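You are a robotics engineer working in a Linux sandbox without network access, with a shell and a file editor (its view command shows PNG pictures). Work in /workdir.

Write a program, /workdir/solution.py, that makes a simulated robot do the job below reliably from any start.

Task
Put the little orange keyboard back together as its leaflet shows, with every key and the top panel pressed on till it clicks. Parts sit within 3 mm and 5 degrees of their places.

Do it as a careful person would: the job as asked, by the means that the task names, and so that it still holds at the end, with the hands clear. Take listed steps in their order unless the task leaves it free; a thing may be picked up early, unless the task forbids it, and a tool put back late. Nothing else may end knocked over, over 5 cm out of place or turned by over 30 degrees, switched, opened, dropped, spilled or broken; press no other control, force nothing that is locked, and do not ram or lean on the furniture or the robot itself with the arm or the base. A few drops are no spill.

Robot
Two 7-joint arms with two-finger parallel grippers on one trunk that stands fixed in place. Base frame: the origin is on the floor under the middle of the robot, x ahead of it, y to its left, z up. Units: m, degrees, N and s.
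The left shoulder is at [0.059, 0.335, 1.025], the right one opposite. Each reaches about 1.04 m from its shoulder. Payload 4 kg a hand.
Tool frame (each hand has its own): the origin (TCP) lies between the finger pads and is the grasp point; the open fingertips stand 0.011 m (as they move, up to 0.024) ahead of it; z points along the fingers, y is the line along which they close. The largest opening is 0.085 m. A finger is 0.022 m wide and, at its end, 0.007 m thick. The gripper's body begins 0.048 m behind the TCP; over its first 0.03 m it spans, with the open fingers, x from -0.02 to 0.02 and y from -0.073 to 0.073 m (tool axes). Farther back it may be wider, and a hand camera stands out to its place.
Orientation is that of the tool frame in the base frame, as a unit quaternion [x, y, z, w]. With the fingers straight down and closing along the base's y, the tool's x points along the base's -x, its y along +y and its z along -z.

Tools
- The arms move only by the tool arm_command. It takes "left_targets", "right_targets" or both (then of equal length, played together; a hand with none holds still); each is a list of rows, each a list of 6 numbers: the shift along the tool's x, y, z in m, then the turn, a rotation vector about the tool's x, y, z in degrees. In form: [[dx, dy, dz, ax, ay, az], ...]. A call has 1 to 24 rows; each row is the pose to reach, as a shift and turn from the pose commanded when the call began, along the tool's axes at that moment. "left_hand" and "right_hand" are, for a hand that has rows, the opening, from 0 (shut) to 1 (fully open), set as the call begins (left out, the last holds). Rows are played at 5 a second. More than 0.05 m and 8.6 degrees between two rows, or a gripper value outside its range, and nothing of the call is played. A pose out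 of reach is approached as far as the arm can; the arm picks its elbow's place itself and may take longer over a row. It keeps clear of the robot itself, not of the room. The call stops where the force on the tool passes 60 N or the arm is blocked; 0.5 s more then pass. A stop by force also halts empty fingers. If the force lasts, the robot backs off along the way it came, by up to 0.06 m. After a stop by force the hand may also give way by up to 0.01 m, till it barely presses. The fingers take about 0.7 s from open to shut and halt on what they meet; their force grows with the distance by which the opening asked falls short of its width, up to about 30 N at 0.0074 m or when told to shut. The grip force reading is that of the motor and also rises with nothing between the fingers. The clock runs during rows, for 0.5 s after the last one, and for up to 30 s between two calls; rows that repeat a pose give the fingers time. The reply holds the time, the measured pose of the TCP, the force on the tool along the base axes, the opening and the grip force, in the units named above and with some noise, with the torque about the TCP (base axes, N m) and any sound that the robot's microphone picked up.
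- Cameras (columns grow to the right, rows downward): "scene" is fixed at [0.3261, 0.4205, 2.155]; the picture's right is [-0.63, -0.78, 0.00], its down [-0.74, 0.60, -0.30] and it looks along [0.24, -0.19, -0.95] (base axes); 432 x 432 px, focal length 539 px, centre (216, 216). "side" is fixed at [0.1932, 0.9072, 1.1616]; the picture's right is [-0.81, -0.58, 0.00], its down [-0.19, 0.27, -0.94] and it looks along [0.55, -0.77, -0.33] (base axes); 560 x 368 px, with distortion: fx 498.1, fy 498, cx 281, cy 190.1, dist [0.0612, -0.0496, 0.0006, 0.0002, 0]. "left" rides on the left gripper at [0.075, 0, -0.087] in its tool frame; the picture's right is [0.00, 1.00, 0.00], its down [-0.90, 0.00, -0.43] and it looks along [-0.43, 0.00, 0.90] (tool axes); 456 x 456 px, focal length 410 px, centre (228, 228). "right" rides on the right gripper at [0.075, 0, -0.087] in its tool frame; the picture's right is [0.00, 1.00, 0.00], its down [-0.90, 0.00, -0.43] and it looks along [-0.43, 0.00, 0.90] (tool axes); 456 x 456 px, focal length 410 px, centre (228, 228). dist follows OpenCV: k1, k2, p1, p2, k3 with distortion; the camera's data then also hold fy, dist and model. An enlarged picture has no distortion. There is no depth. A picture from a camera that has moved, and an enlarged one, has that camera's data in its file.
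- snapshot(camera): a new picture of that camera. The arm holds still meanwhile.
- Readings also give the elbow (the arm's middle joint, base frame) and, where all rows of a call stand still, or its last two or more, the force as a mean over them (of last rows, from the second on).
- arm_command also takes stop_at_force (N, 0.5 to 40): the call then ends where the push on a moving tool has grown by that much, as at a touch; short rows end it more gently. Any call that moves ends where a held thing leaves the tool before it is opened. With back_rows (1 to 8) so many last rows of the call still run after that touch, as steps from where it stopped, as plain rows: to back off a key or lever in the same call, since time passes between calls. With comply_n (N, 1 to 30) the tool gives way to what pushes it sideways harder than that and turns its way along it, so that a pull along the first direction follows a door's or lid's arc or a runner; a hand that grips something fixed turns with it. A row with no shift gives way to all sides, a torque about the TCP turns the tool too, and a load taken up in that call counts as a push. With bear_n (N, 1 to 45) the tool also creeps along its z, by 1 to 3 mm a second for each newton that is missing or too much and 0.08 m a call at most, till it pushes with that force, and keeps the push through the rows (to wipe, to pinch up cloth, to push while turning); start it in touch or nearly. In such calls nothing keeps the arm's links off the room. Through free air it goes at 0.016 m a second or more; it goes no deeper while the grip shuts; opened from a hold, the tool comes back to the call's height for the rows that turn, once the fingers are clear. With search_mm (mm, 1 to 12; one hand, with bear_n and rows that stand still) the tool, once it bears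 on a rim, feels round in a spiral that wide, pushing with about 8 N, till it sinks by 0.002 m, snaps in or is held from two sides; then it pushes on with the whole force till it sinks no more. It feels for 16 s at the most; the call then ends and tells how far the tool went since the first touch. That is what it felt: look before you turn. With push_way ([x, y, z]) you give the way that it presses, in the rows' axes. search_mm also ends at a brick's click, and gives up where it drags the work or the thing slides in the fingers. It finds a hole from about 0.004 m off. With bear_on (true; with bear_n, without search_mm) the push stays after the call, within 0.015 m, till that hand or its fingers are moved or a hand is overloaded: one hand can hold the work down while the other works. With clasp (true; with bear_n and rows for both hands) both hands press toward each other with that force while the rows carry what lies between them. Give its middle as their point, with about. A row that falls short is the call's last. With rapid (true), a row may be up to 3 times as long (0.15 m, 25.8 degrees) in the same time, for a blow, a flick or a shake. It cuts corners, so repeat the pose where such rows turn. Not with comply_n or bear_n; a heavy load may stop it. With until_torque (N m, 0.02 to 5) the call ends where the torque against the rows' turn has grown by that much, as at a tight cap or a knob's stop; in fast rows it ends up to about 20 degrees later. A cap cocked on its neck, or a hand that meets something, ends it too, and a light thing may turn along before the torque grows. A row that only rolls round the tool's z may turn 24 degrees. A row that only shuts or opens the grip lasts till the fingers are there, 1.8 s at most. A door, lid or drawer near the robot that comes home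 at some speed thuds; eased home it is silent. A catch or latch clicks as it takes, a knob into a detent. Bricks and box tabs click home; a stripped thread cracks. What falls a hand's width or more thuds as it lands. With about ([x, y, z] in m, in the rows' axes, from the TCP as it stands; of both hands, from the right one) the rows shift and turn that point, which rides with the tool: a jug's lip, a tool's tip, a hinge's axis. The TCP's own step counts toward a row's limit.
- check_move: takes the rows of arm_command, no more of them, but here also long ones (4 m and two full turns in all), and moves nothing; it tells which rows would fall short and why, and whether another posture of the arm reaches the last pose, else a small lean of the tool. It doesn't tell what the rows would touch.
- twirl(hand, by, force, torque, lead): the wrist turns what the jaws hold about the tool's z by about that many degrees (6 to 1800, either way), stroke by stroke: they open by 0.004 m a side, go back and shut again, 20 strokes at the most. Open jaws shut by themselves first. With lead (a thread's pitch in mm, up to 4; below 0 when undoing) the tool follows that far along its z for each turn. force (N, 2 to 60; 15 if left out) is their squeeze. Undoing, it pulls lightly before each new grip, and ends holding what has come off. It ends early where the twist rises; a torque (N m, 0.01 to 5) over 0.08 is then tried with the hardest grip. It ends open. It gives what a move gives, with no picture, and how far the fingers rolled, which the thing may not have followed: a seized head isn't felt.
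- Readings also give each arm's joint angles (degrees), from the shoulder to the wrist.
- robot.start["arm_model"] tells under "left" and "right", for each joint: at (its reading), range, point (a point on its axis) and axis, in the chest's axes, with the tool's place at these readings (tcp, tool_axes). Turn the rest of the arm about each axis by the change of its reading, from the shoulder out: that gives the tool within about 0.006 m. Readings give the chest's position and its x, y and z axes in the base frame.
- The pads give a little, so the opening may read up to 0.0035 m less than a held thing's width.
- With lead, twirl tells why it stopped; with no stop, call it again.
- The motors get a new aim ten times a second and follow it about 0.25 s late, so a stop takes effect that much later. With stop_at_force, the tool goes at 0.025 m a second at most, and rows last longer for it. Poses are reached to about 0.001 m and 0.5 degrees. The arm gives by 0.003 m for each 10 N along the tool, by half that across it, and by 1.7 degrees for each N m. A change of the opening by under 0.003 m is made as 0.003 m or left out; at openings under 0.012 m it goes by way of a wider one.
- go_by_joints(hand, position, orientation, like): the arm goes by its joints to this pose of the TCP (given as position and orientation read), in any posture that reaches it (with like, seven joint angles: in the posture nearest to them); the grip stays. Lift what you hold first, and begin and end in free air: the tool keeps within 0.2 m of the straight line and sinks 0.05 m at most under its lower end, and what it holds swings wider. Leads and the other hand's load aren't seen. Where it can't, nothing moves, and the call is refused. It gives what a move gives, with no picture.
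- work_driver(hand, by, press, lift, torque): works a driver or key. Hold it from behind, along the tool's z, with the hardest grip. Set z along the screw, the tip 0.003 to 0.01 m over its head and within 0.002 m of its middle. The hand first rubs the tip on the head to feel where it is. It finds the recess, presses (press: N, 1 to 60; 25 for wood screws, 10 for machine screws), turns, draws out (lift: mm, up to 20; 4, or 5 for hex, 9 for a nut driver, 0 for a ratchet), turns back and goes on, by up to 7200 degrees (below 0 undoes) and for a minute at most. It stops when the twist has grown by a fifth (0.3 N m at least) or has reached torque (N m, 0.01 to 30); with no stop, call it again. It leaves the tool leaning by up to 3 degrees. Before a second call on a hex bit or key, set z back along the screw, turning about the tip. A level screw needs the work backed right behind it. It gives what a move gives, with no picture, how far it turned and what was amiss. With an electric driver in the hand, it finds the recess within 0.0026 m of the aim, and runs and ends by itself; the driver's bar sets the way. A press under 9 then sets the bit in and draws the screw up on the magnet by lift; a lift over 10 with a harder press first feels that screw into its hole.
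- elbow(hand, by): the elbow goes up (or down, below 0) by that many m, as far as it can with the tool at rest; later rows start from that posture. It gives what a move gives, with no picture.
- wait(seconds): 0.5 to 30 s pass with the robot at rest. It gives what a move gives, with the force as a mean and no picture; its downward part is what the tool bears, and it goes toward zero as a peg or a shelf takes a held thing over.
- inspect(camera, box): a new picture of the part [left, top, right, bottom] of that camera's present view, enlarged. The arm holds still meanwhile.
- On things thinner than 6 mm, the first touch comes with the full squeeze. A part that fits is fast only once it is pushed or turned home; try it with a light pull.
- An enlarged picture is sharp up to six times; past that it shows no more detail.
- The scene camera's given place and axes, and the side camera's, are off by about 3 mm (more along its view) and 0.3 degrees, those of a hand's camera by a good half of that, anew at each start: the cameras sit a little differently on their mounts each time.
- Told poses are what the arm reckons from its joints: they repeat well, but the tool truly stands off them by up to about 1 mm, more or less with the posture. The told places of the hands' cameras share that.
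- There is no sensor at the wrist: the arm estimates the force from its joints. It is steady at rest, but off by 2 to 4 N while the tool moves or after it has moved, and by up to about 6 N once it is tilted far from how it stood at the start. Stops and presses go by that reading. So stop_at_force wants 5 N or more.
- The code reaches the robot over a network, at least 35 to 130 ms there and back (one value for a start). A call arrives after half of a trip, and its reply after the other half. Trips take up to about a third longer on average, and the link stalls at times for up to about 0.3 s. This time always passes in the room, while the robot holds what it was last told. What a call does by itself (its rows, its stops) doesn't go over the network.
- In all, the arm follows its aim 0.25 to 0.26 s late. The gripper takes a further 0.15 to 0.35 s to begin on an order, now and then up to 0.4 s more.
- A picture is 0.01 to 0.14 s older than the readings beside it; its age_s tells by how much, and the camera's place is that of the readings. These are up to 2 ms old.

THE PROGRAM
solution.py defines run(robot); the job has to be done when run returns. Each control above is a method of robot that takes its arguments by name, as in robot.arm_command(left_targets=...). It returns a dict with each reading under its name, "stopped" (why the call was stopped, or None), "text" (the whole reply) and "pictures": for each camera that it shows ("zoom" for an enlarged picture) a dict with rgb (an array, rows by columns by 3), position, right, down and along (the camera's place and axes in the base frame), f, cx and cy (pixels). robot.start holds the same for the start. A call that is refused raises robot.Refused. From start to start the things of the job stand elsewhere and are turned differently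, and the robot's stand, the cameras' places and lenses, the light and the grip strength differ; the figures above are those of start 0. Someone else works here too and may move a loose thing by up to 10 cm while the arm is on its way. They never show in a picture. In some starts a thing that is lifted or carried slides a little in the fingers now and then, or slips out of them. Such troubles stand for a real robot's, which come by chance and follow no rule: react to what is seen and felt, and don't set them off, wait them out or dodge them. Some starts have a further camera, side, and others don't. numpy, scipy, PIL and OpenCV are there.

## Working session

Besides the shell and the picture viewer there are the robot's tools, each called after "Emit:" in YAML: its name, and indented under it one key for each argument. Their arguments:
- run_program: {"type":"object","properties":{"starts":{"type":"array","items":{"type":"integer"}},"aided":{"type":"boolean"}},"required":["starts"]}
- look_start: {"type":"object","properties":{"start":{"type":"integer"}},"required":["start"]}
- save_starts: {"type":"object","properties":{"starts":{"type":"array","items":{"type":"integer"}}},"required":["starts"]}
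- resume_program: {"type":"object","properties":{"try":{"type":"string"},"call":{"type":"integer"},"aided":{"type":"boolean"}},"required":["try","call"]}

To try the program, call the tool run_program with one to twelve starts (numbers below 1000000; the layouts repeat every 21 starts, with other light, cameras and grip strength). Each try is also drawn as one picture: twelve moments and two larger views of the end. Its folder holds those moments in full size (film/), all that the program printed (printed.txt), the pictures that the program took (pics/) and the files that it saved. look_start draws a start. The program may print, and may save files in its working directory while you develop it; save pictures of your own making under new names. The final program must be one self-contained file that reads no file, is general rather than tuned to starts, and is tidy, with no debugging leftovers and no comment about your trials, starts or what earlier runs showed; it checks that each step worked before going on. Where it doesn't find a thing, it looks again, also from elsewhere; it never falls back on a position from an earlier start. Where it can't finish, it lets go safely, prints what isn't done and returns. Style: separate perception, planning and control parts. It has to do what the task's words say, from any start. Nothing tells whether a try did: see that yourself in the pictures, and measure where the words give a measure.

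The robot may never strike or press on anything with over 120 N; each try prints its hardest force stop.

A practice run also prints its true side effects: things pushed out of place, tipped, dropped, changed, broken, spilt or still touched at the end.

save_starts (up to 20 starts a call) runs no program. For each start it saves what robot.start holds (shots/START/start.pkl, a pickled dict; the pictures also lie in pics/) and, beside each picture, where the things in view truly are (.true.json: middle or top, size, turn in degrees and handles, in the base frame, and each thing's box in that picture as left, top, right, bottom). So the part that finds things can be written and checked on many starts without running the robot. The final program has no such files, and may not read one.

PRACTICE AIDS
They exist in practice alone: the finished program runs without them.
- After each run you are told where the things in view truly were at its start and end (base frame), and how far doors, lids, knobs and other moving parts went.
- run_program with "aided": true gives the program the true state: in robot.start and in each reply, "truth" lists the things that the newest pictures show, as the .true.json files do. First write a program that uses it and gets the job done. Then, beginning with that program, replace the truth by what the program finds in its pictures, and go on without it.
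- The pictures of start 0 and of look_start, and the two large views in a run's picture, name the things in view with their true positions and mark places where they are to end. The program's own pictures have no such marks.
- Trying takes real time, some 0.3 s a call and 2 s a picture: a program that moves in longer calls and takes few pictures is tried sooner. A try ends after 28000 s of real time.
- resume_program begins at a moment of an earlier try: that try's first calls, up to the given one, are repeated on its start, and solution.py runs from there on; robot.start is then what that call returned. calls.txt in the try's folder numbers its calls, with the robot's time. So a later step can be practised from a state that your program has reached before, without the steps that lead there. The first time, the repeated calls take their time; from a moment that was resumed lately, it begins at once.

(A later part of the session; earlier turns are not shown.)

```bash
cd /workdir && cat src/30_detect.py src/35_bench.py
```

```text
def colour_masks(view, table_z):
    """The pixels of each colour of thing, and of the bare table, judged against the table's own colour."""
    rows, columns = np.indices(view.free.shape)
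    ground = view.on_level(np.stack([columns, rows], axis=-1), table_z)
    rgb = cv2.GaussianBlur(view.rgb, (0, 0), 0.9) + 4
    greenish = (view.free > 0) & (rgb[..., 1] > np.maximum(rgb[..., 0], rgb[..., 2]) * 0.97)
    near = np.linalg.norm(ground[..., :2] - WORK_MIDDLE, axis=-1) < 0.6
    mat = np.median(rgb[greenish & near] if (greenish & near).sum() > 500 else rgb.reshape(-1, 3), axis=0)
    level = np.log(rgb / mat)
    red, blue, light = level[..., 0] - level[..., 1], level[..., 2] - level[..., 1], level.mean(2)
    bare = ((red < 0.07) & (blue > -0.15) & (np.abs(light + 0.2) < 0.65) & (view.free > 0)).astype(np.float32)
    light -= cv2.GaussianBlur(light * bare, (0, 0), 18) / (cv2.GaussianBlur(bare, (0, 0), 18) + 0.02)
    orange = (red > 0.45) & (blue < -0.1)
    white = (light > 0.33) & ~orange
    green = (red + blue < -0.22) & (red < -0.1) & (light > -0.9)
    black = ((light < -0.6) | (red > 0.09)) & ~orange & ~green & (light < 0.55)
    return {"orange": orange, "white": white, "black": black, "grey": white | black,
            "bare": ~(orange | white | green | black)}


class Plan:
    """A view laid out flat on a level, as a map whose rows run along x and columns along y."""

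    CELL = 2 * MM

    def __init__(self, view, z):
        middle = view.on_level(view.centre, z)[:2]
        corners = view.on_level(view.centre * [[0, 0], [0, 2], [2, 0], [2, 2]], z)[:, :2]
        corners = corners.clip(middle - 0.45, middle + 0.45)
        self.origin = corners.min(0)
        cells = np.moveaxis(np.indices((np.ptp(corners, axis=0) / self.CELL).astype(int)), 0, -1)
        self.pixels = view.project(np.dstack([self.origin + cells * self.CELL, np.full(cells.shape[:2], z)]))
        self.seen = view.shows(self.pixels)

    def lay_out(self, mask):
        return sample(mask.astype(np.float32), self.pixels) * self.seen

    def fill(self, outline):
        mask = np.zeros(self.seen.shape, np.uint8)
        corners = (np.asarray(outline)[:, :2] - self.origin)[:, ::-1] / self.CELL
        return cv2.fillPoly(mask, [(corners * 16).round().astype(np.int32)], 1, shift=4) > 0


@functools.lru_cache(maxsize=None)
def stencil(shape, yaw):
    """Weights that add up to 1 on the shape's colour patches and take off for that colour around them."""
    radius = int(max(np.linalg.norm(patch[:, :2], axis=1).max() for patch in shape.patches) / Plan.CELL) + 5
    fine = np.zeros((4 * (2 * radius + 1),) * 2, np.uint8)
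    for patch in shape.patches:
        corners = apply(turn("z", yaw), patch)[:, 1::-1] / Plan.CELL * 4 + len(fine) / 2 - 0.5
        cv2.fillPoly(fine, [corners.round().astype(np.int32)], 1)
    rim = cv2.dilate(fine, cv2.getStructuringElement(cv2.MORPH_ELLIPSE, (29, 29))) - fine
    weights = fine / fine.sum() - 0.7 * rim / rim.sum()
    return 16 * cv2.resize(weights.astype(np.float32), None, fx=0.25, fy=0.25, interpolation=cv2.INTER_AREA)


def proposals(view, mask, shape, table_z, most=30):
    """Poses on the table at which the mask looks like the shape from above, the best first."""
    plan = Plan(view, table_z + shape.patches[0][0, 2])
    laid = plan.lay_out(mask)
    if laid.sum() < 50:
        return
    yaws = np.arange(-90, 90, 4)
    scores = np.array([cv2.filter2D(laid, -1, stencil(shape, yaw), borderType=cv2.BORDER_CONSTANT) for yaw in yaws])
    best, best_yaw = scores.max(0), yaws[scores.argmax(0)]
    for _ in range(most):
        cell = np.unravel_index(best.argmax(), best.shape)
        if best[cell] < 0.36:
            return
        pose = flat(*(plan.origin + np.array(cell) * plan.CELL), table_z, best_yaw[cell])
        best[plan.fill(apply(pose, rectangle(-0.04, 0.04, -0.011, 0.011, 0)))] = 0
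        yield pose


ON_TABLE = per_axis(10, 10, 1, 0.25, 0.25, 5)


def brightness_step(view, shape, pose):
    """The share of a white key's outline at which the picture is clearly brighter inside than outside."""
    model = EdgeModel(view, shape, pose)
    if len(model.points) == 0:
        return 0.0
    pixels, _, outward, _ = model.lay(pose)
    inside, outside = (sample(view.smooth, pixels[None] + side * outward).mean(2) + 20 for side in (-1.5, 1.5))
    return np.mean(np.minimum(np.log(inside / outside) / 0.3, 1))


def identify(view, shapes, guess, spans):
    """The thing of one of these shapes, lying either way round near the guess, that fits the view best."""
    things = []
    for shape in shapes:
        for about in (0, 180)[:1 if shape.kind in ("board", "end key") else 2]:
            thing = fit_pose(view, shape, guess @ turn("z", about), ON_TABLE, spans)
            if shape.colour == "white":
                thing.support = (thing.support + 2 * brightness_step(view, shape, thing.pose)) / 3
            things.append(thing)
    return max(things, key=lambda thing: thing.support)


def silhouette(view, shape, pose, margin=2):
    mask = np.zeros(view.free.shape, np.uint8)
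    cv2.fillConvexPoly(mask, cv2.convexHull(view.project(shape.corners(pose)).round().astype(np.int32)), 1)
    return cv2.dilate(mask, np.ones((2 * margin + 1,) * 2, np.uint8)) > 0


def colour_share(view, mask, shape, pose):
    """How much of the shape's colour patches, as far as they are in view, the mask covers."""
    patches = np.zeros(view.free.shape, np.uint8)
    for patch in shape.patches:
        cv2.fillPoly(patches, [view.project(apply(pose, patch)).round().astype(np.int32)], 1)
    return (patches & view.free & mask).sum() / max((patches & view.free).sum(), 1)


def free_sides(view, bare, shape, pose, margin):
    """How many of the shape's four sides show bare table beside them."""
    low, high = shape.low - margin, shape.high + margin
    count = 0
    for start, end in loop(rectangle(low[0], high[0], low[1], high[1], 0)):
        line = np.linspace(start, end, 14)[2:-2]
        pixels = view.project(apply(pose, [line, line + (0, 0, shape.high[2])]))
        count += (view.shows(pixels, 1) & (sample(bare.astype(np.float32), pixels) > 0.5)).any(0).mean() > 0.45
    return count


def detect(view, table_z, families, known=()):
    """The things that lie on the table in this view, apart from the known ones.

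    families are lists of shapes that look alike.
    """
    masks = colour_masks(view, table_z)
    explained = np.zeros(view.free.shape, bool)
    for thing in known:
        explained |= silhouette(view, thing.shape, thing.pose)
    found = []
    for shapes in families:
        mask = masks[shapes[0].colour]
        spans = per_axis(24 if shapes[0].colour == "orange" else 14, 8, 0, 0, 0, 4)
        for guess in proposals(view, mask & ~explained, shapes[0], table_z):
            if (any(thing.covers(guess[:3, 3]) for thing in [*known, *found])
                    or free_sides(view, masks["bare"], shapes[0], guess, 9 * MM) < 2):
                continue
            thing = identify(view, shapes, guess, spans)
            sides = free_sides(view, masks["bare"], thing.shape, thing.pose, 5 * MM)
            if (thing.support * thing.share_in_view > {4: 0.68, 3: 0.82, 2: 0.9}.get(sides, 1)
                    and colour_share(view, mask & ~explained, thing.shape, thing.pose) > 0.55):
                found.append(thing)
                explained |= silhouette(view, thing.shape, thing.pose)
    return found


class Ground:
    """A map of where the table has shown nothing but its bare top and the things of the job."""

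    CELL = 4 * MM
    ORIGIN = WORK_MIDDLE - (0.4, 0.8)

    def __init__(self):
        self.open = np.zeros((200, 400), bool)
        self.distance = np.zeros(self.open.shape)

    def add(self, view, table_z, things):
        mask = colour_masks(view, table_z)["bare"]
        for thing in things:
            mask |= silhouette(view, thing.shape, thing.pose, 5)
        cells = self.ORIGIN + np.moveaxis(np.indices(self.open.shape), 0, -1) * self.CELL
        pixels = view.project(np.dstack([cells, np.full(self.open.shape, table_z)]))
        self.open |= view.shows(pixels) & (sample(mask.astype(np.float32), pixels) > 0.5)
        without_specks = cv2.morphologyEx(self.open.astype(np.uint8), cv2.MORPH_CLOSE, np.ones((3, 3), np.uint8))
        self.distance = (cv2.distanceTransform(without_specks, cv2.DIST_L2, 5) - 1) * self.CELL

    def clearance(self, points):
        cells = ((points[:, :2] - self.ORIGIN) / self.CELL).round().astype(int).clip(0, np.array(self.open.shape) - 1)
        return self.distance[cells[:, 0], cells[:, 1]].min()


class Bench:
    """What is known of the table and of the things on it."""

    def __init__(self):
        self.table_z = None
        self.things = []
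        self.assembly = SHAPES["case"]      # the case with the parts that are home
        self.ground = Ground()
        self.may_be_toppled = False         # whether to reckon with black keys that lie on their sides

    def all_of(self, kind):
        kinds = (kind, "toppled key") if kind == "black key" else (kind,)
        return [thing for thing in self.things if thing.kind in kinds]

    @property
    def case(self):
        return next(iter(self.all_of("case")), None)

    def family(self, kind):
        """The shapes that a thing of this kind can be mistaken for, with its own."""
        if kind == "case":
            return [self.assembly]
        if kind == "toppled key":
            return TOPPLED_KEYS + [SHAPES["black key"]]
        if kind == "black key" and self.may_be_toppled:
            return [SHAPES[kind]] + TOPPLED_KEYS
        return [SHAPES[name] for name in (WHITE_KEYS if kind in WHITE_KEYS else [kind])]

    def replace(self, old, new=None):
        self.things = [thing for thing in self.things if thing is not old] + [new] * (new is not None)

    def seat(self, shape, place):
        self.assembly = self.assembly.joined(shape.moved(place))
        self.replace(self.case, Thing(self.assembly, self.case.pose))

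    def measure_height(self, view):
        """Take the table's height from the size of the case in a view, if it shows there."""
        for z in USUAL_TABLE_HEIGHTS:
            for case in detect(view, z, [self.family("case")]):
                self.table_z = fit_pose(view, case.shape, case.pose, per_axis(10, 10, 30, 0.25, 0.25, 5)).pose[2, 3]
                return

    def set_height(self, table_z):
        self.table_z = table_z
        for thing in self.things:
            thing.pose = grounded(thing.pose, table_z)

    def lies_on_table(self, thing):
        return abs(thing.pose[2, 3] - self.table_z) < 6 * MM and thing.pose[2, 2] > np.cos(np.radians(1.5))

    def rest_pose(self, thing):
        """The pose of a thing; if it lies on the table, with the height that the table was felt to have."""
        return grounded(thing.pose, self.table_z) if self.lies_on_table(thing) else thing.pose

    def see_again(self, view, thing):
        """The thing as the view shows it near its last place, or None."""
        pose, spans = self.rest_pose(thing), per_axis(8, 8, 3, 0, 0, 3)
        if not self.lies_on_table(thing):
            seen = fit_pose(view, thing.shape, pose, per_axis(3, 3, 3, 3, 2, 2), per_axis(4, 4, 4, 0, 0, 2))
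            return seen if seen.support > 0.68 else None
        if thing.kind == "case":
            seen = fit_pose(view, thing.shape, pose, ON_TABLE, spans)
        else:
            seen = identify(view, self.family(thing.kind), pose, spans)
        return seen if seen.support > (0.9 if thing.shape.colour == "white" else 0.68) else None

    def take_in(self, view):
        """Bring all that the view shows up to date."""
        for thing in list(self.things):
            if view.shows(view.project(apply(thing.pose, thing.shape.points))).mean() > 0.9:
                self.replace(thing, self.see_again(view, thing))
        kinds = ["case", "panel", "C key", "board", "black key"] + ["toppled key"] * self.may_be_toppled
        for new in detect(view, self.table_z, [self.family(kind) for kind in kinds], self.things):
            for old in list(self.things):
                if new.covers(old.pose[:3, 3]) or old.kind == new.kind in ("case", "panel", "board", "end key"):
                    self.replace(old)
            if new.kind == "end key" and abs(yaw_of(new.pose)) > 90:
                new.pose = new.pose @ turn("z", 180)
            self.things.append(new)
        self.ground.add(view, self.table_z, self.things)

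    def see_case(self, view, place, others=(), slack=6):
        """Measure the case around one of its places; slack is how far off it may be, in mm."""
        spread = per_axis(slack, slack, min(slack, 2), 0.3, 0.3, slack / 4)
        spans = per_axis(slack, slack, 0, 0, 0, slack / 4) if slack > 1 else None
        seen = fit_pose(view, self.assembly, self.case.pose, spread, spans, others, shift(*place[:3, 3]))
        log('   case', view.n, mmdeg(inverse(self.case.pose) @ seen.pose), seen.support)  #DBG
        if seen.support > 0.6:
            self.replace(self.case, seen)
        return seen.support > 0.6

    def find_on_case(self, view, shape, near):
        """Look for a part that lies loose on the case, near a pose."""
        case, found = self.case, []
        for height, yaw in itertools.product((10, 22, 30, 38, 46), (0, -8, 8)):
            guess = grounded(near, self.table_z + height * MM) @ turn("z", yaw)
            seen = fit_pose(view, shape, guess, per_axis(8, 8, 3, 4, 4, 4), per_axis(14, 14, 0, 0, 0, 4),
                            [(case.shape, case.pose)])
            middles = apply(seen.pose, [solid.mean(0) for solid in shape.solids])
            if clearance(middles, [case]) > -MM and clearance(apply(seen.pose, foot_points(shape)), [case]) < 8 * MM:
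                found.append(seen)
        best = max(found, key=lambda thing: thing.support, default=None)
        log('   on case', view.n, best and (mmdeg(inverse(near) @ best.pose), best.support))  #DBG
        if best and best.support > 0.75:
            self.things.append(best)

    def see_at_place(self, view, shape, place):
        """A part as it sits at or just over its place."""
        goal = self.case.pose @ place
        seen = fit_pose(view, shape, goal @ shift(z=2 * MM), per_axis(2, 2, 4, 1, 3, 2), per_axis(4, 3, 6, 0, 0, 0),
                        [(self.assembly, self.case.pose)])
        log('   at place', view.n, mmdeg(inverse(goal) @ seen.pose), seen.support)  #DBG
        return seen


class Held:
    """A part between the fingers, where it sits there and where it came from."""

    # The ways in which it may have slid along the pads: a pitch to start from, the spread and the spans.
    SLIDES = [(0, per_axis(3, 0.5, 3, 0.1, 0.1, 0.4), per_axis(5, 0, 4, 0, 0, 0)),
              (0, per_axis(1, 0.5, 0.2, 0.1, 5, 0.4), per_axis(1, 0, 0, 0, 5, 0))]
    SLIDES += [(pitch, per_axis(8, 1, 3, 0.5, 5, 0.7), per_axis(10, 1, 4, 0, 3, 0)) for pitch in (0, -6, 6, -14, 14)]

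    def __init__(self, view, shape, grip, height):
        """The view is taken with the fingers just shut and the part still at rest, at about this height."""
        self.shape, self.grip = shape, grip
        guess = view.tool @ inverse(grip.tool)
        seen = fit_pose(view, shape, raised(guess, height - guess[2, 3]), per_axis(4, 3, 0.4, 0.3, 0.2, 1),
                        per_axis(5, 3, 0, 0, 0, 1), axes=grip.axes)
        self.in_hand, self.support, self.origin = inverse(view.tool) @ seen.pose, seen.support, seen.pose
        log('   gripped', view.n, mmdeg(grip.tool @ self.in_hand), seen.support)  #DBG

    def see(self, view):
        """The part as the view shows it, or None. It counts as slid only if that fits the view clearly better."""
        guess, axes = view.tool @ self.in_hand, self.grip.axes
        seen = fit_pose(view, self.shape, guess, per_axis(0.3, 0.5, 0.05, 0.05, 0.03, 0.3), axes=axes)
        for pitch, spread, spans in self.SLIDES:
            if seen.support > max(self.support - 0.03, 0.9):
                break
            slid = fit_pose(view, self.shape, guess @ axes @ turn("y", pitch) @ inverse(axes), spread, spans, axes=axes)
            if slid.support > seen.support + 0.04:
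                seen = slid
        log('   held', view.n, mmdeg(inverse(guess @ axes) @ seen.pose @ axes), seen.support)  #DBG
        if np.abs(mmdeg(inverse(guess @ axes) @ seen.pose @ axes)).max() > 1.3: log('   !! slid', view.n, self.shape.kind, mmdeg(inverse(guess @ axes) @ seen.pose @ axes), seen.support)  #DBG
        if seen.support < 0.55:
            return None
        self.in_hand = inverse(view.tool) @ seen.pose
        return seen
```

```bash
cd /workdir && cat src/40_plan.py src/50_control.py
```

```text
# ======================================================================================
# Planning
# ======================================================================================

CAMERA_DOWN = 25.42     # at this tilt of the tool its camera looks straight down


def tool_at(point, heading, tilt, opening, lean=0.0):
    """The tool pose that has the fingertips' lowest edge at the point.

    The fingers point down and, by the tilt, toward the heading; the camera is on that side too.
    """
    attitude = turn("z", heading) @ turn("x", lean) @ turn("y", -tilt) @ turn("x", 180)
    return shift(*point) @ attitude @ shift(PAD_HALF, 0, -fingertip(opening))


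def camera_at(x, y, z, heading=0.0, tilt=CAMERA_DOWN):
    """The tool pose that has the camera at this place."""
    attitude = tool_at((0, 0, 0), heading, tilt, 0)
    attitude[:3, 3] = 0
    return shift(x, y, z) @ attitude @ shift(*-CAMERA_MOUNT[:3, 3])


SHOULDERS = {"left": np.array([0.059, 0.335, 1.025]), "right": np.array([0.059, -0.335, 1.025])}
UPPER_ARM, FOREARM = 0.42, 0.315
STRETCH = 0.72          # the farthest that a wrist is asked to go from its shoulder
CARRY = 0.06            # parts are carried this high above the table
TURNING = 0.11          # or this high while they are turned end down
HOVER = 0.08            # a part is looked at from this far above its grip
ROOM = 2.5 * MM         # the fingers keep at least this far from other things


def within_reach(hand, tools, spare=0.0):
    """Whether the arm, with its elbow up, can take all of these tool poses."""
    for tool in tools:
        line = apply(tool, (0, 0, -WRIST_BACK)) - SHOULDERS[hand]
        length = np.linalg.norm(line)
        if not 0.3 < length < STRETCH - spare or abs(yaw_of(tool)) > 150:
            return False
        slope = np.arcsin(line[2] / length)
        slope -= np.arccos((FOREARM ** 2 + length ** 2 - UPPER_ARM ** 2) / (2 * FOREARM * length))
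        forearm = np.r_[line[:2] / np.linalg.norm(line[:2]) * np.cos(slope), np.sin(slope)]
        if forearm @ tool[:3, 2] < np.cos(np.radians(108)):
            return False
    return True


class Chain:
    """The joints of an arm, from the robot's own model."""

    ELBOW_OUT = 0.38    # furniture may stand beside the shoulders, so the elbows should stay inside of this

    def __init__(self, start, hand):
        model, chest = start["arm_model"][hand], shift(*start["chest position"])
        chest[:3, :3] = np.transpose(start["chest axes"])
        tool = shift(*model["tcp"])
        tool[:3, :3] = Rotation.from_matrix(np.transpose(model["tool_axes"])).as_matrix()
        self.at, self.limits, self.tool = np.array(model["at"]), np.transpose(model["range"]), chest @ tool
        self.points, self.axes = apply(chest, model["point"]), np.array(model["axis"]) @ chest[:3, :3].T
        self.side = np.sign(SHOULDERS[hand][1])

    def place(self, joints):
        """The tool's pose and the elbow's position at these joint angles."""
        turns = Rotation.from_rotvec(self.axes * np.radians(joints - self.at)[:, None]).as_matrix()
        poses = [np.eye(4)]
        for point, matrix in zip(self.points, turns):
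            joint = shift(*(point - matrix @ point))
            joint[:3, :3] = matrix
            poses.append(poses[-1] @ joint)
        return poses[-1] @ self.tool, apply(poses[3], self.points[3])

    def posture(self, tool):
        """Joint angles for a tool pose, with the elbow up and inboard and the wrist unwound."""
        def errors(joints):
            pose, elbow = self.place(joints)
            miss = untwist(inverse(tool) @ pose) * np.repeat((1e4, 2e3), 3)
            return np.r_[miss, 500 * max(self.side * elbow[1] - self.ELBOW_OUT, 0), joints[2::2] * (1, 0.25, 0.2)]

        found = [least_squares(errors, [1, 40, 1, 90, 1, wrist, 1], bounds=self.limits, ftol=1e-4, max_nfev=60)
                 for wrist in (40, -40)]
        return min(found, key=lambda result: result.cost).x


def along_lines(pairs):
    """Points at most 4 mm apart on the lines between pairs of points."""
    return np.vstack([np.linspace(a, b, int(np.linalg.norm(np.subtract(a, b)) / (4 * MM)) + 2) for a, b in pairs])


@functools.lru_cache(maxsize=None)
def hand_points(opening):
    body = np.array(block(-0.022, 0.022, -0.06, 0.06, -0.08, -0.048))
    return along_lines(pair for solid in finger_solids(opening) + [body] for pair in itertools.combinations(solid, 2))


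@functools.lru_cache(maxsize=None)
def foot_points(shape):
    low, high = shape.low, shape.high
    return along_lines(loop(rectangle(low[0], high[0], low[1], high[1], 4 * MM)))


def clearance(points, things):
    """How far the points stay from the things, up to 2 cm; below zero if they reach into one."""
    least = 0.02
    for thing in things:
        local = apply(inverse(thing.pose), points)
        near = local[np.all((local > thing.shape.low - 0.02) & (local < thing.shape.high + 0.02), axis=1)]
        for faces in thing.shape.faces if len(near) else ():
            least = min(least, (near @ faces[:, :3].T + faces[:, 3]).max(1).min())
    return least


def sweep_clearance(bench, thing, poses):
    """The room around a thing as it slides over the table through these poses."""
    points = np.vstack([apply(pose, foot_points(thing.shape)) for pose in poses])
    return min(bench.ground.clearance(points), clearance(points, [other for other in bench.things if other is not thing]))


class Grip:
    """A way to hold a part: axes at the fingertips, x along the pads, and the tool's tilt. Sizes in mm.

    With a skew the fingers come down turned by that much, and swing the part into line as they shut.
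    """

    def __init__(self, point, heading, tilt, width, cost, gap=5.5, skew=0):
        self.axes, self.width, self.cost, self.skew = flat(*np.array(point) * MM, heading), width * MM, cost, skew
        self.tool = self.axes @ tool_at((0, 0, 0), 0, tilt, self.width)
        self.opening = ((width + 16 * np.sin(np.radians(abs(skew)))) / np.cos(np.radians(skew)) + 2 * gap) * MM
        self.swings = [self.axes @ turn("z", angle) @ inverse(self.axes)
                       for angle in np.linspace(0, skew, abs(skew) // 4 + 1)]


@functools.lru_cache(maxsize=None)
def grips(kind):
    """The grips that leave the fingers room at a part's place in the case, the best first."""
    if kind == "board":
        found = [Grip((x, 0, 3.2), 0, tilt, 13, abs(skew) / 20 + abs(x + 20) / 30 + abs(tilt - 45) / 5, skew=skew)
                 for x in (-20, -38, 0, -55) for tilt in (45, 50) for skew in range(-55, 56, 5)]
    elif kind == "panel":
        found = [Grip((0, -back * side, 7.5), 90 * side, tilt, 55.6, back / 20 + abs(tilt - 42) / 8)
                 for side in (-1, 1) for back in (10, 30, 45) for tilt in (30, 35, 40, 45, 50, 55)]
    elif kind == "toppled key":
        found = [Grip((x, 0, 2.2), 0, 58, 25.5, abs(x + 10) / 15 + (5.5 - gap), gap)
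                 for x in (-10, -25, 5) for gap in (5.5, 3.5)]
    else:
        black = kind == "black key"
        spots = (-8, -28, 8) if black else (-46, -56)
        found = [Grip((x, 0, 14 if black else 10.5), 0, tilt, 11 if black else 22.2,
                      number + (tilt - 40) / 10 + (5.5 - gap), gap)
                 for number, x in enumerate(spots) for tilt in (40, 45, 50, 55) for gap in (5.5, 3.5)]
    return sorted(found, key=lambda grip: grip.cost)


UPRIGHT_GRIP = Grip((-12, 0, 14), 0, 55, 11, 0)     # for a black key that has been stood on its tail


def stations(kind):
    """Where a held part pauses on its way down, as shifts from its place; at the last it is let go.

    At the first two it is clear of the pegs and of its neighbours.
    """
    heights = {"board": (34, 12, 0.5), "black key": (30, 13, 5), "panel": (22, 14, 4)}.get(kind, (30, 19, 12, 4.5))
    poses = [shift(z=height * MM) for height in heights]
    if kind == "panel":
        poses[0] = shift(x=-55 * MM) @ poses[0]
    return poses


def misfit(shape, pose, goal):
    """How far a part stands aside of its goal and above it, each at the worst corner of its base.

    A part has more play along its length, so a misfit that way counts less.
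    """
    corners = shape.corners(np.eye(4))[:4]
    offsets = apply(inverse(goal) @ pose, corners) - corners
    weights = (0.6, 1) if shape.colour in ("white", "black") else (1, 1)
    return np.linalg.norm(offsets[:, :2] * weights, axis=1).max(), offsets[:, 2].max()


def can_set(bench, hand, held, place):
    """Whether the part can be set on its pegs, the way it sits in the fingers now."""
    goal, tool = bench.case.pose @ place, inverse(held.in_hand)
    low = goal @ shift(z=2.5 * MM) @ stations(held.shape.kind)[-1] @ tool
    return (within_reach(hand, [goal @ station @ tool for station in stations(held.shape.kind)], -0.01)
            and clearance(apply(low, hand_points(held.grip.width)), [bench.case]) > -MM)


class Pick:
    """Which hand takes a thing how, and to which place of the case it goes."""

    def __init__(self, thing, about, grip, hand, place, room):
        self.thing, self.about, self.grip, self.hand, self.place, self.room = thing, about, grip, hand, place, room
        self.merit = min(room, 2 * ROOM) / MM - grip.cost

    def tool(self, pose):
        return pose @ self.about @ self.grip.swings[-1] @ self.grip.tool


def ways_round(kind):
    return [np.eye(4), turn("z", 180)] if kind == "board" else [np.eye(4)]


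def hands_for(grip, goal, kind, spare=0.0):
    """The hands that can set a part on its goal with this grip."""
    if kind == "toppled key":
        grip, kind = UPRIGHT_GRIP, "black key"
    tools = [goal @ station @ grip.tool for station in stations(kind)]
    return [hand for hand in SHOULDERS if within_reach(hand, tools, spare)]


def plan_pick(bench, thing, place, pose=None, spare=0.0):
    """The best way to take a thing to a place of the case, as it lies or if it lay at the pose; or None."""
    pose = bench.rest_pose(thing) if pose is None else pose
    others = [other for other in bench.things if other is not thing]
    best = None
    for grip, about in itertools.product(grips(thing.kind), ways_round(thing.kind)):
        if best and best.merit > 2 * ROOM / MM - grip.cost:
            break
        tool = pose @ about @ grip.swings[-1] @ grip.tool
        hands = [hand for hand in SHOULDERS if within_reach(hand, (tool, raised(tool, HOVER)), spare)]
        choices = [(hand, place @ way) for way in ways_round(thing.kind) if hands
                   for hand in hands_for(grip, bench.case.pose @ place @ way, thing.kind) if hand in hands]
        if choices:
            room = clearance(apply(tool, hand_points(grip.opening)), others)
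            if grip.skew:
                room = min(room, sweep_clearance(bench, thing, [pose @ about @ swing for swing in grip.swings]))
            hand, turned = min(choices, key=lambda choice: np.linalg.norm(SHOULDERS[choice[0]] - tool[:3, 3]))
            pick = Pick(thing, about, grip, hand, turned, room)
            best = pick if best is None or pick.merit > best.merit else best
    return best


def table_spots(bench):
    return [np.array([x, y, bench.table_z]) for x in np.arange(0.54, 0.85, 0.02) for y in np.arange(-0.5, 0.7, 0.02)]


def plan_standing(bench, pick):
    """A pose with room around it in which a toppled key can stand on its tail and be taken anew; or None."""
    upright, pose = pick.thing.shape.upright, bench.rest_pose(pick.thing)
    first, second = inverse(upright) @ pick.grip.tool, UPRIGHT_GRIP.tool
    start, end = raised(pick.tool(pose), TURNING), raised(bench.case.pose @ pick.place, TURNING - 0.04) @ second
    others = [thing for thing in bench.things if thing is not pick.thing]
    feet = np.vstack([apply(thing.pose, foot_points(thing.shape))[:, :2] for thing in others])

    def room(spot):
        gap = min(np.linalg.norm(feet - spot[:2], axis=1).min(), bench.ground.clearance(spot[None]) - 0.02)
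        return 0 if any(thing.covers(spot) for thing in others) else min(gap, 0.05)

    for spot in sorted(table_spots(bench), key=lambda spot: 0.05 * np.linalg.norm(spot - pose[:3, 3]) - room(spot)):
        for middle in (0, -20, 20, -90, 90, -100, 100) if room(spot) > 0.022 else ():
            heading = middle + 45 * upright[2, 1]
            standing = flat(*spot, heading) @ shift(z=46.3 * MM) @ turn("y", 90) @ upright
            above = raised(standing, TURNING - 0.06)
            tools = [start, above @ first, standing @ first, standing @ second, above @ second, end]
            if within_reach(pick.hand, tools[1:-1], spare=0.015) and within_reach(
                    pick.hand, [blend(*pair, share) for pair in zip(tools, tools[1:]) for share in (0.25, 0.5, 0.75)]):
                return standing
    return None


def plan_touch(axes, opening, hands, ends=()):
    """A hand and its tool pose for touching down at the axes, and sliding on to the ends; or None."""
    for tilt, hand in itertools.product((30, 40, 48, 55), hands):
        tools = [pose @ tool_at((0, 0, 0), 0, tilt, opening) for pose in (axes, raised(axes, 0.05), *ends)]
        if within_reach(hand, tools, spare=0.005):
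            return hand, tools[0]
    return None


def press_spots(kind):
    """Where to press a part home, in its own axes: first where that should do, then over each of its pegs."""
    spots = {"black key": [(-6, 0, 25.9), (18, 0, 25.9), (-32, 0, 25.9)],
             "panel": [(8, 2, 16.5), (8, 78, 16.5), (-16, -78, 16.5)]}.get(kind, [(-46, 0, 16), (60, 0, 16)])
    return [shift(*np.array(spot) * MM) for spot in spots]


DRAG_OPENING = 0.06
DRAG_SPOTS = {"board": flat(0, 0, 11 * MM, 90), "panel": shift(-13 * MM, 0, 16.5 * MM),
              "case": shift(76 * MM, 0, DECK_Z * MM)}
DRAG_FORCES = {"board": 14, "panel": 20, "case": 33}


def plan_drag(bench, thing, is_good, cell):
    """The shortest clear way to slide a thing to a pose that is good, as a hand, its tool pose and shifts."""
    pose = grounded(thing.pose, bench.table_z)
    axes = pose @ DRAG_SPOTS[thing.kind]
    if abs(yaw_of(axes)) > 90:
        axes = axes @ turn("z", 180)
    hands = sorted(SHOULDERS, key=lambda hand: np.linalg.norm(SHOULDERS[hand] - axes[:3, 3]))
    needed = min(2 * ROOM, sweep_clearance(bench, thing, [pose]) - MM)
    offsets = [np.array([x, y, 0]) * cell for x in range(-14, 4) for y in range(-12, 13) if x or y]
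    for offset in sorted(offsets, key=np.linalg.norm):
        if sweep_clearance(bench, thing, [shift(*offset) @ pose]) < 2 * ROOM or not is_good(shift(*offset) @ pose):
            continue
        for legs in ([offset], [offset * (0, 1, 0), offset * (1, 0, 0)], [offset * (1, 0, 0), offset * (0, 1, 0)]):
            corners = np.cumsum([np.zeros(3)] + legs, axis=0)
            poses = [shift(*point) @ pose for point in along_lines(zip(corners, corners[1:]))]
            touch = plan_touch(axes, DRAG_OPENING, hands, [shift(*corner) @ axes for corner in corners])
            if touch and sweep_clearance(bench, thing, poses) > needed:
                return (*touch, legs)
    return None


def bare_spot(bench, hand):
    """A tool pose that touches the bare table, well clear of everything; or None."""
    middle = (bench.case.pose[:3, 3] + SHOULDERS[hand] * (0, 1, 0) + bench.case.pose[:3, 3] * (1, 0, 1)) / 2
    for spot in sorted(table_spots(bench), key=lambda spot: np.linalg.norm(spot - middle)):
        tool = tool_at(spot, 0, 40, 0)
        if (bench.ground.clearance(spot[None]) > 0.025 and within_reach(hand, [tool])
                and clearance(apply(raised(tool, -0.005), hand_points(0.0)), bench.things) > 0.015):
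            return tool
    return None


# ======================================================================================
# Control
# ======================================================================================

class Trouble(Exception):
    """A step did not work out."""


UP = np.array([0.0, 0.0, 1.0])


class Arm:
    """One arm with its gripper and its camera."""

    def __init__(self, robot, hand):
        self.robot, self.hand, self.chain = robot, hand, Chain(robot.start, hand)
        self.mount = None       # where the camera truly sits on the hand
        self.snaps = 0          # how many parts were heard to snap on since this was cleared
        self.pops = 0           # and to come off again
        self.read(robot.start)
        if hand in robot.start["pictures"]:
            self.view(robot.start["pictures"][hand])

    def read(self, reply):
        self.pose = shift(*reply[self.hand + "_position"])
        self.pose[:3, :3] = Rotation.from_quat(reply[self.hand + "_orientation"]).as_matrix()
        self.opening = reply[self.hand + "_gripper_width"]
        self.force = np.array(reply[self.hand + "_ft_force"])
        self.joints = np.array(reply[self.hand + "_joint angles"])
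        heard = str(reply.get("heard"))
        self.snaps += heard.count("snap") + heard.count("click")
        self.pops += heard.count("pop")

    @property
    def tip(self):
        """The middle of the fingertips' lowest edge."""
        return apply(self.pose, (-PAD_HALF, 0, fingertip(self.opening)))

    def call(self, control, **arguments):
        """Run one of the robot's controls. Tells whether it ran to its end."""
        try:
            reply = control(**arguments)
        except self.robot.Refused as refusal:
            log('      refused', str(refusal)[:200])  #DBG
            return False
        self.read(reply)
        if reply.get('heard') or reply["stopped"] or 'short' in reply['text']: log('      !', reply['time'], reply.get('heard'), str(reply["stopped"])[:70], [l[:150] for l in reply['text'].splitlines() if 'short' in l])  #DBG
        return not reply["stopped"]

    def play(self, steps, opening=None, **options):
        """Send rows to the arm; steps are poses relative to the tool."""
        rows = [untwist(step) for step in steps]
        options[self.hand + "_targets"] = [[*map(float, row[:3]), *map(float, np.degrees(row[3:]))] for row in rows]
        if opening is not None:
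            options[self.hand + "_hand"] = float(np.clip(opening / WIDEST, 0, 1))
        return self.call(self.robot.arm_command, **options)

    def move(self, *goals, opening=None, stride=0.04, **options):
        """Go through the goals in straight lines, easing in and out. Tells whether nothing stopped it."""
        start, poses = self.pose, []
        for origin, goal in zip((start,) + goals, goals):
            distance, angle = apart(origin, goal)
            count = int(max(distance / stride, angle / 7))
            strides = np.ones(1) if count == 0 else np.r_[0.5, np.ones(count), 0.5, 0.15]
            poses += [blend(origin, goal, share) for share in strides.cumsum() / strides.sum()]
        for first in range(0, len(poses), 24):
            batch = poses[first:first + 24]
            if not self.play([inverse(start) @ pose for pose in batch], opening, **options):
                return False
            start, opening = batch[-1], None
        return True

    def miss(self, goal):
        """How far the hand is from a goal; a degree counts as a millimetre."""
        distance, angle = apart(self.pose, goal)
        return max(distance, angle * MM)

    def reach(self, *goals, **options):
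        """Move through free air, and make sure of having got there."""
        if not self.move(*goals, **options) or self.miss(goals[-1]) > 1.5 * MM and not self.move(goals[-1]):
            raise Trouble(f"the {self.hand} arm was stopped on its way")
        if self.miss(goals[-1]) > 4 * MM:
            raise Trouble(f"the {self.hand} arm fell short")

    def rise_to(self, level):
        if self.pose[2, 3] < level - 0.01:
            self.move(raised(self.pose, level - self.pose[2, 3]))

    def travel(self, goal, level, opening=None):
        """Take the empty hand to the goal, with the TCP above a level on the way.

        Long ways are gone by the joints, which keeps the elbow in and the wrist unwound.
        """
        distance, angle = apart(self.pose, goal)
        far = distance > 0.2 or angle > 40 or np.abs(self.joints[2::2]).max() > 120
        level += 0.04 * far
        above = raised(goal, max(level - goal[2, 3], 0))
        self.rise_to(level)
        if far:
            self.call(self.robot.go_by_joints, hand=self.hand, position=above[:3, 3].tolist(),
                      orientation=Rotation.from_matrix(above[:3, :3]).as_quat().tolist(),
                      like=self.chain.posture(above).tolist())
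        if self.miss(above) > 0.01 and above[2, 3] > goal[2, 3]:
            self.reach(above, goal, opening=opening)
        else:
            self.reach(goal, opening=opening)

    def park(self, level):
        self.travel(tool_at((0.47, 0.37 * self.chain.side, 1.0), 0, 0, WIDEST), level)

    def nudge(self, offset, rows=1, opening=None, **options):
        """Shift the commanded pose along the base axes, also while the tool is pressed against something."""
        local = self.pose[:3, :3].T @ offset
        return self.play([shift(*local * (row + 1) / rows) for row in range(rows)], opening, **options)

    def set_opening(self, opening):
        self.play([np.eye(4)], opening)

    def view(self, picture):
        if self.mount is None and self.opening > 0.9 * WIDEST:
            self.mount = true_mount(picture, self.pose, self.opening)
        return View(picture, self.pose, told_mount(picture, self.pose) if self.mount is None else self.mount, self.opening)

    def look(self):
        return self.view(self.robot.snapshot(camera=self.hand)["pictures"][self.hand])

    def touch_down(self, depth):
        """Go straight down by that much at most. Tells whether the fingers came to rest on something."""
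        floor = self.pose[2, 3] - depth
        for _ in range(3):
            if self.move(raised(self.pose, floor - self.pose[2, 3]), stop_at_force=6):
                return self.pose[2, 3] > floor + 2.5 * MM
            height = self.pose[2, 3]
            self.nudge(-1.5 * MM * UP)
            if height - self.pose[2, 3] < 0.9 * MM:
                return True
        return False

    @property
    def pressing_way(self):
        """The way to command so as to press straight down: under load the arm leans away from its shoulder."""
        inward = (SHOULDERS[self.hand] - self.pose[:3, 3]) * (1, 1, 0)
        way = 0.26 * inward / np.linalg.norm(inward) - UP
        return way / np.linalg.norm(way)

    def bear(self, offset, force, rows=1):
        """Shift the tool while it bears down."""
        return self.nudge(offset, rows, bear_n=force, push_way=(self.pose[:3, :3].T @ self.pressing_way).tolist())

    def press(self, at_rest):
        """Press down in rising steps, with no push sideways, till a click is heard."""
        snaps = self.snaps
        for force, rows in ((14, 1), (24, 1), (33, 1), (41, 1), (45, 3), (45, 6), (None, 2), (None, 2)):
            felt = self.force - at_rest
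            aside = felt * (1, 1, 0) * 0.2 * MM
            if self.snaps > snaps or felt[2] > 50:
                return
            if not (self.bear(aside, force, rows) if force else self.nudge(aside + 4 * MM * self.pressing_way, rows)):
                return
            log('     press', force, self.force - at_rest, self.tip * 1000)  #DBG

    def lift_off(self):
        self.nudge(-0.04 * self.pressing_way, 3)

    def drag(self, legs, force):
        """Slide what lies under the fingertips along these shifts, bearing down on it."""
        for goal in self.pose[:3, 3] + np.cumsum(legs, axis=0):
            for _ in range(3):
                rest = (goal - self.pose[:3, 3]) * (1, 1, 0)
                if self.bear(rest, force, min(int(np.linalg.norm(rest) / 0.012) + 2, 24)):
                    break
            log('     drag', self.force, self.tip * 1000)  #DBG
```

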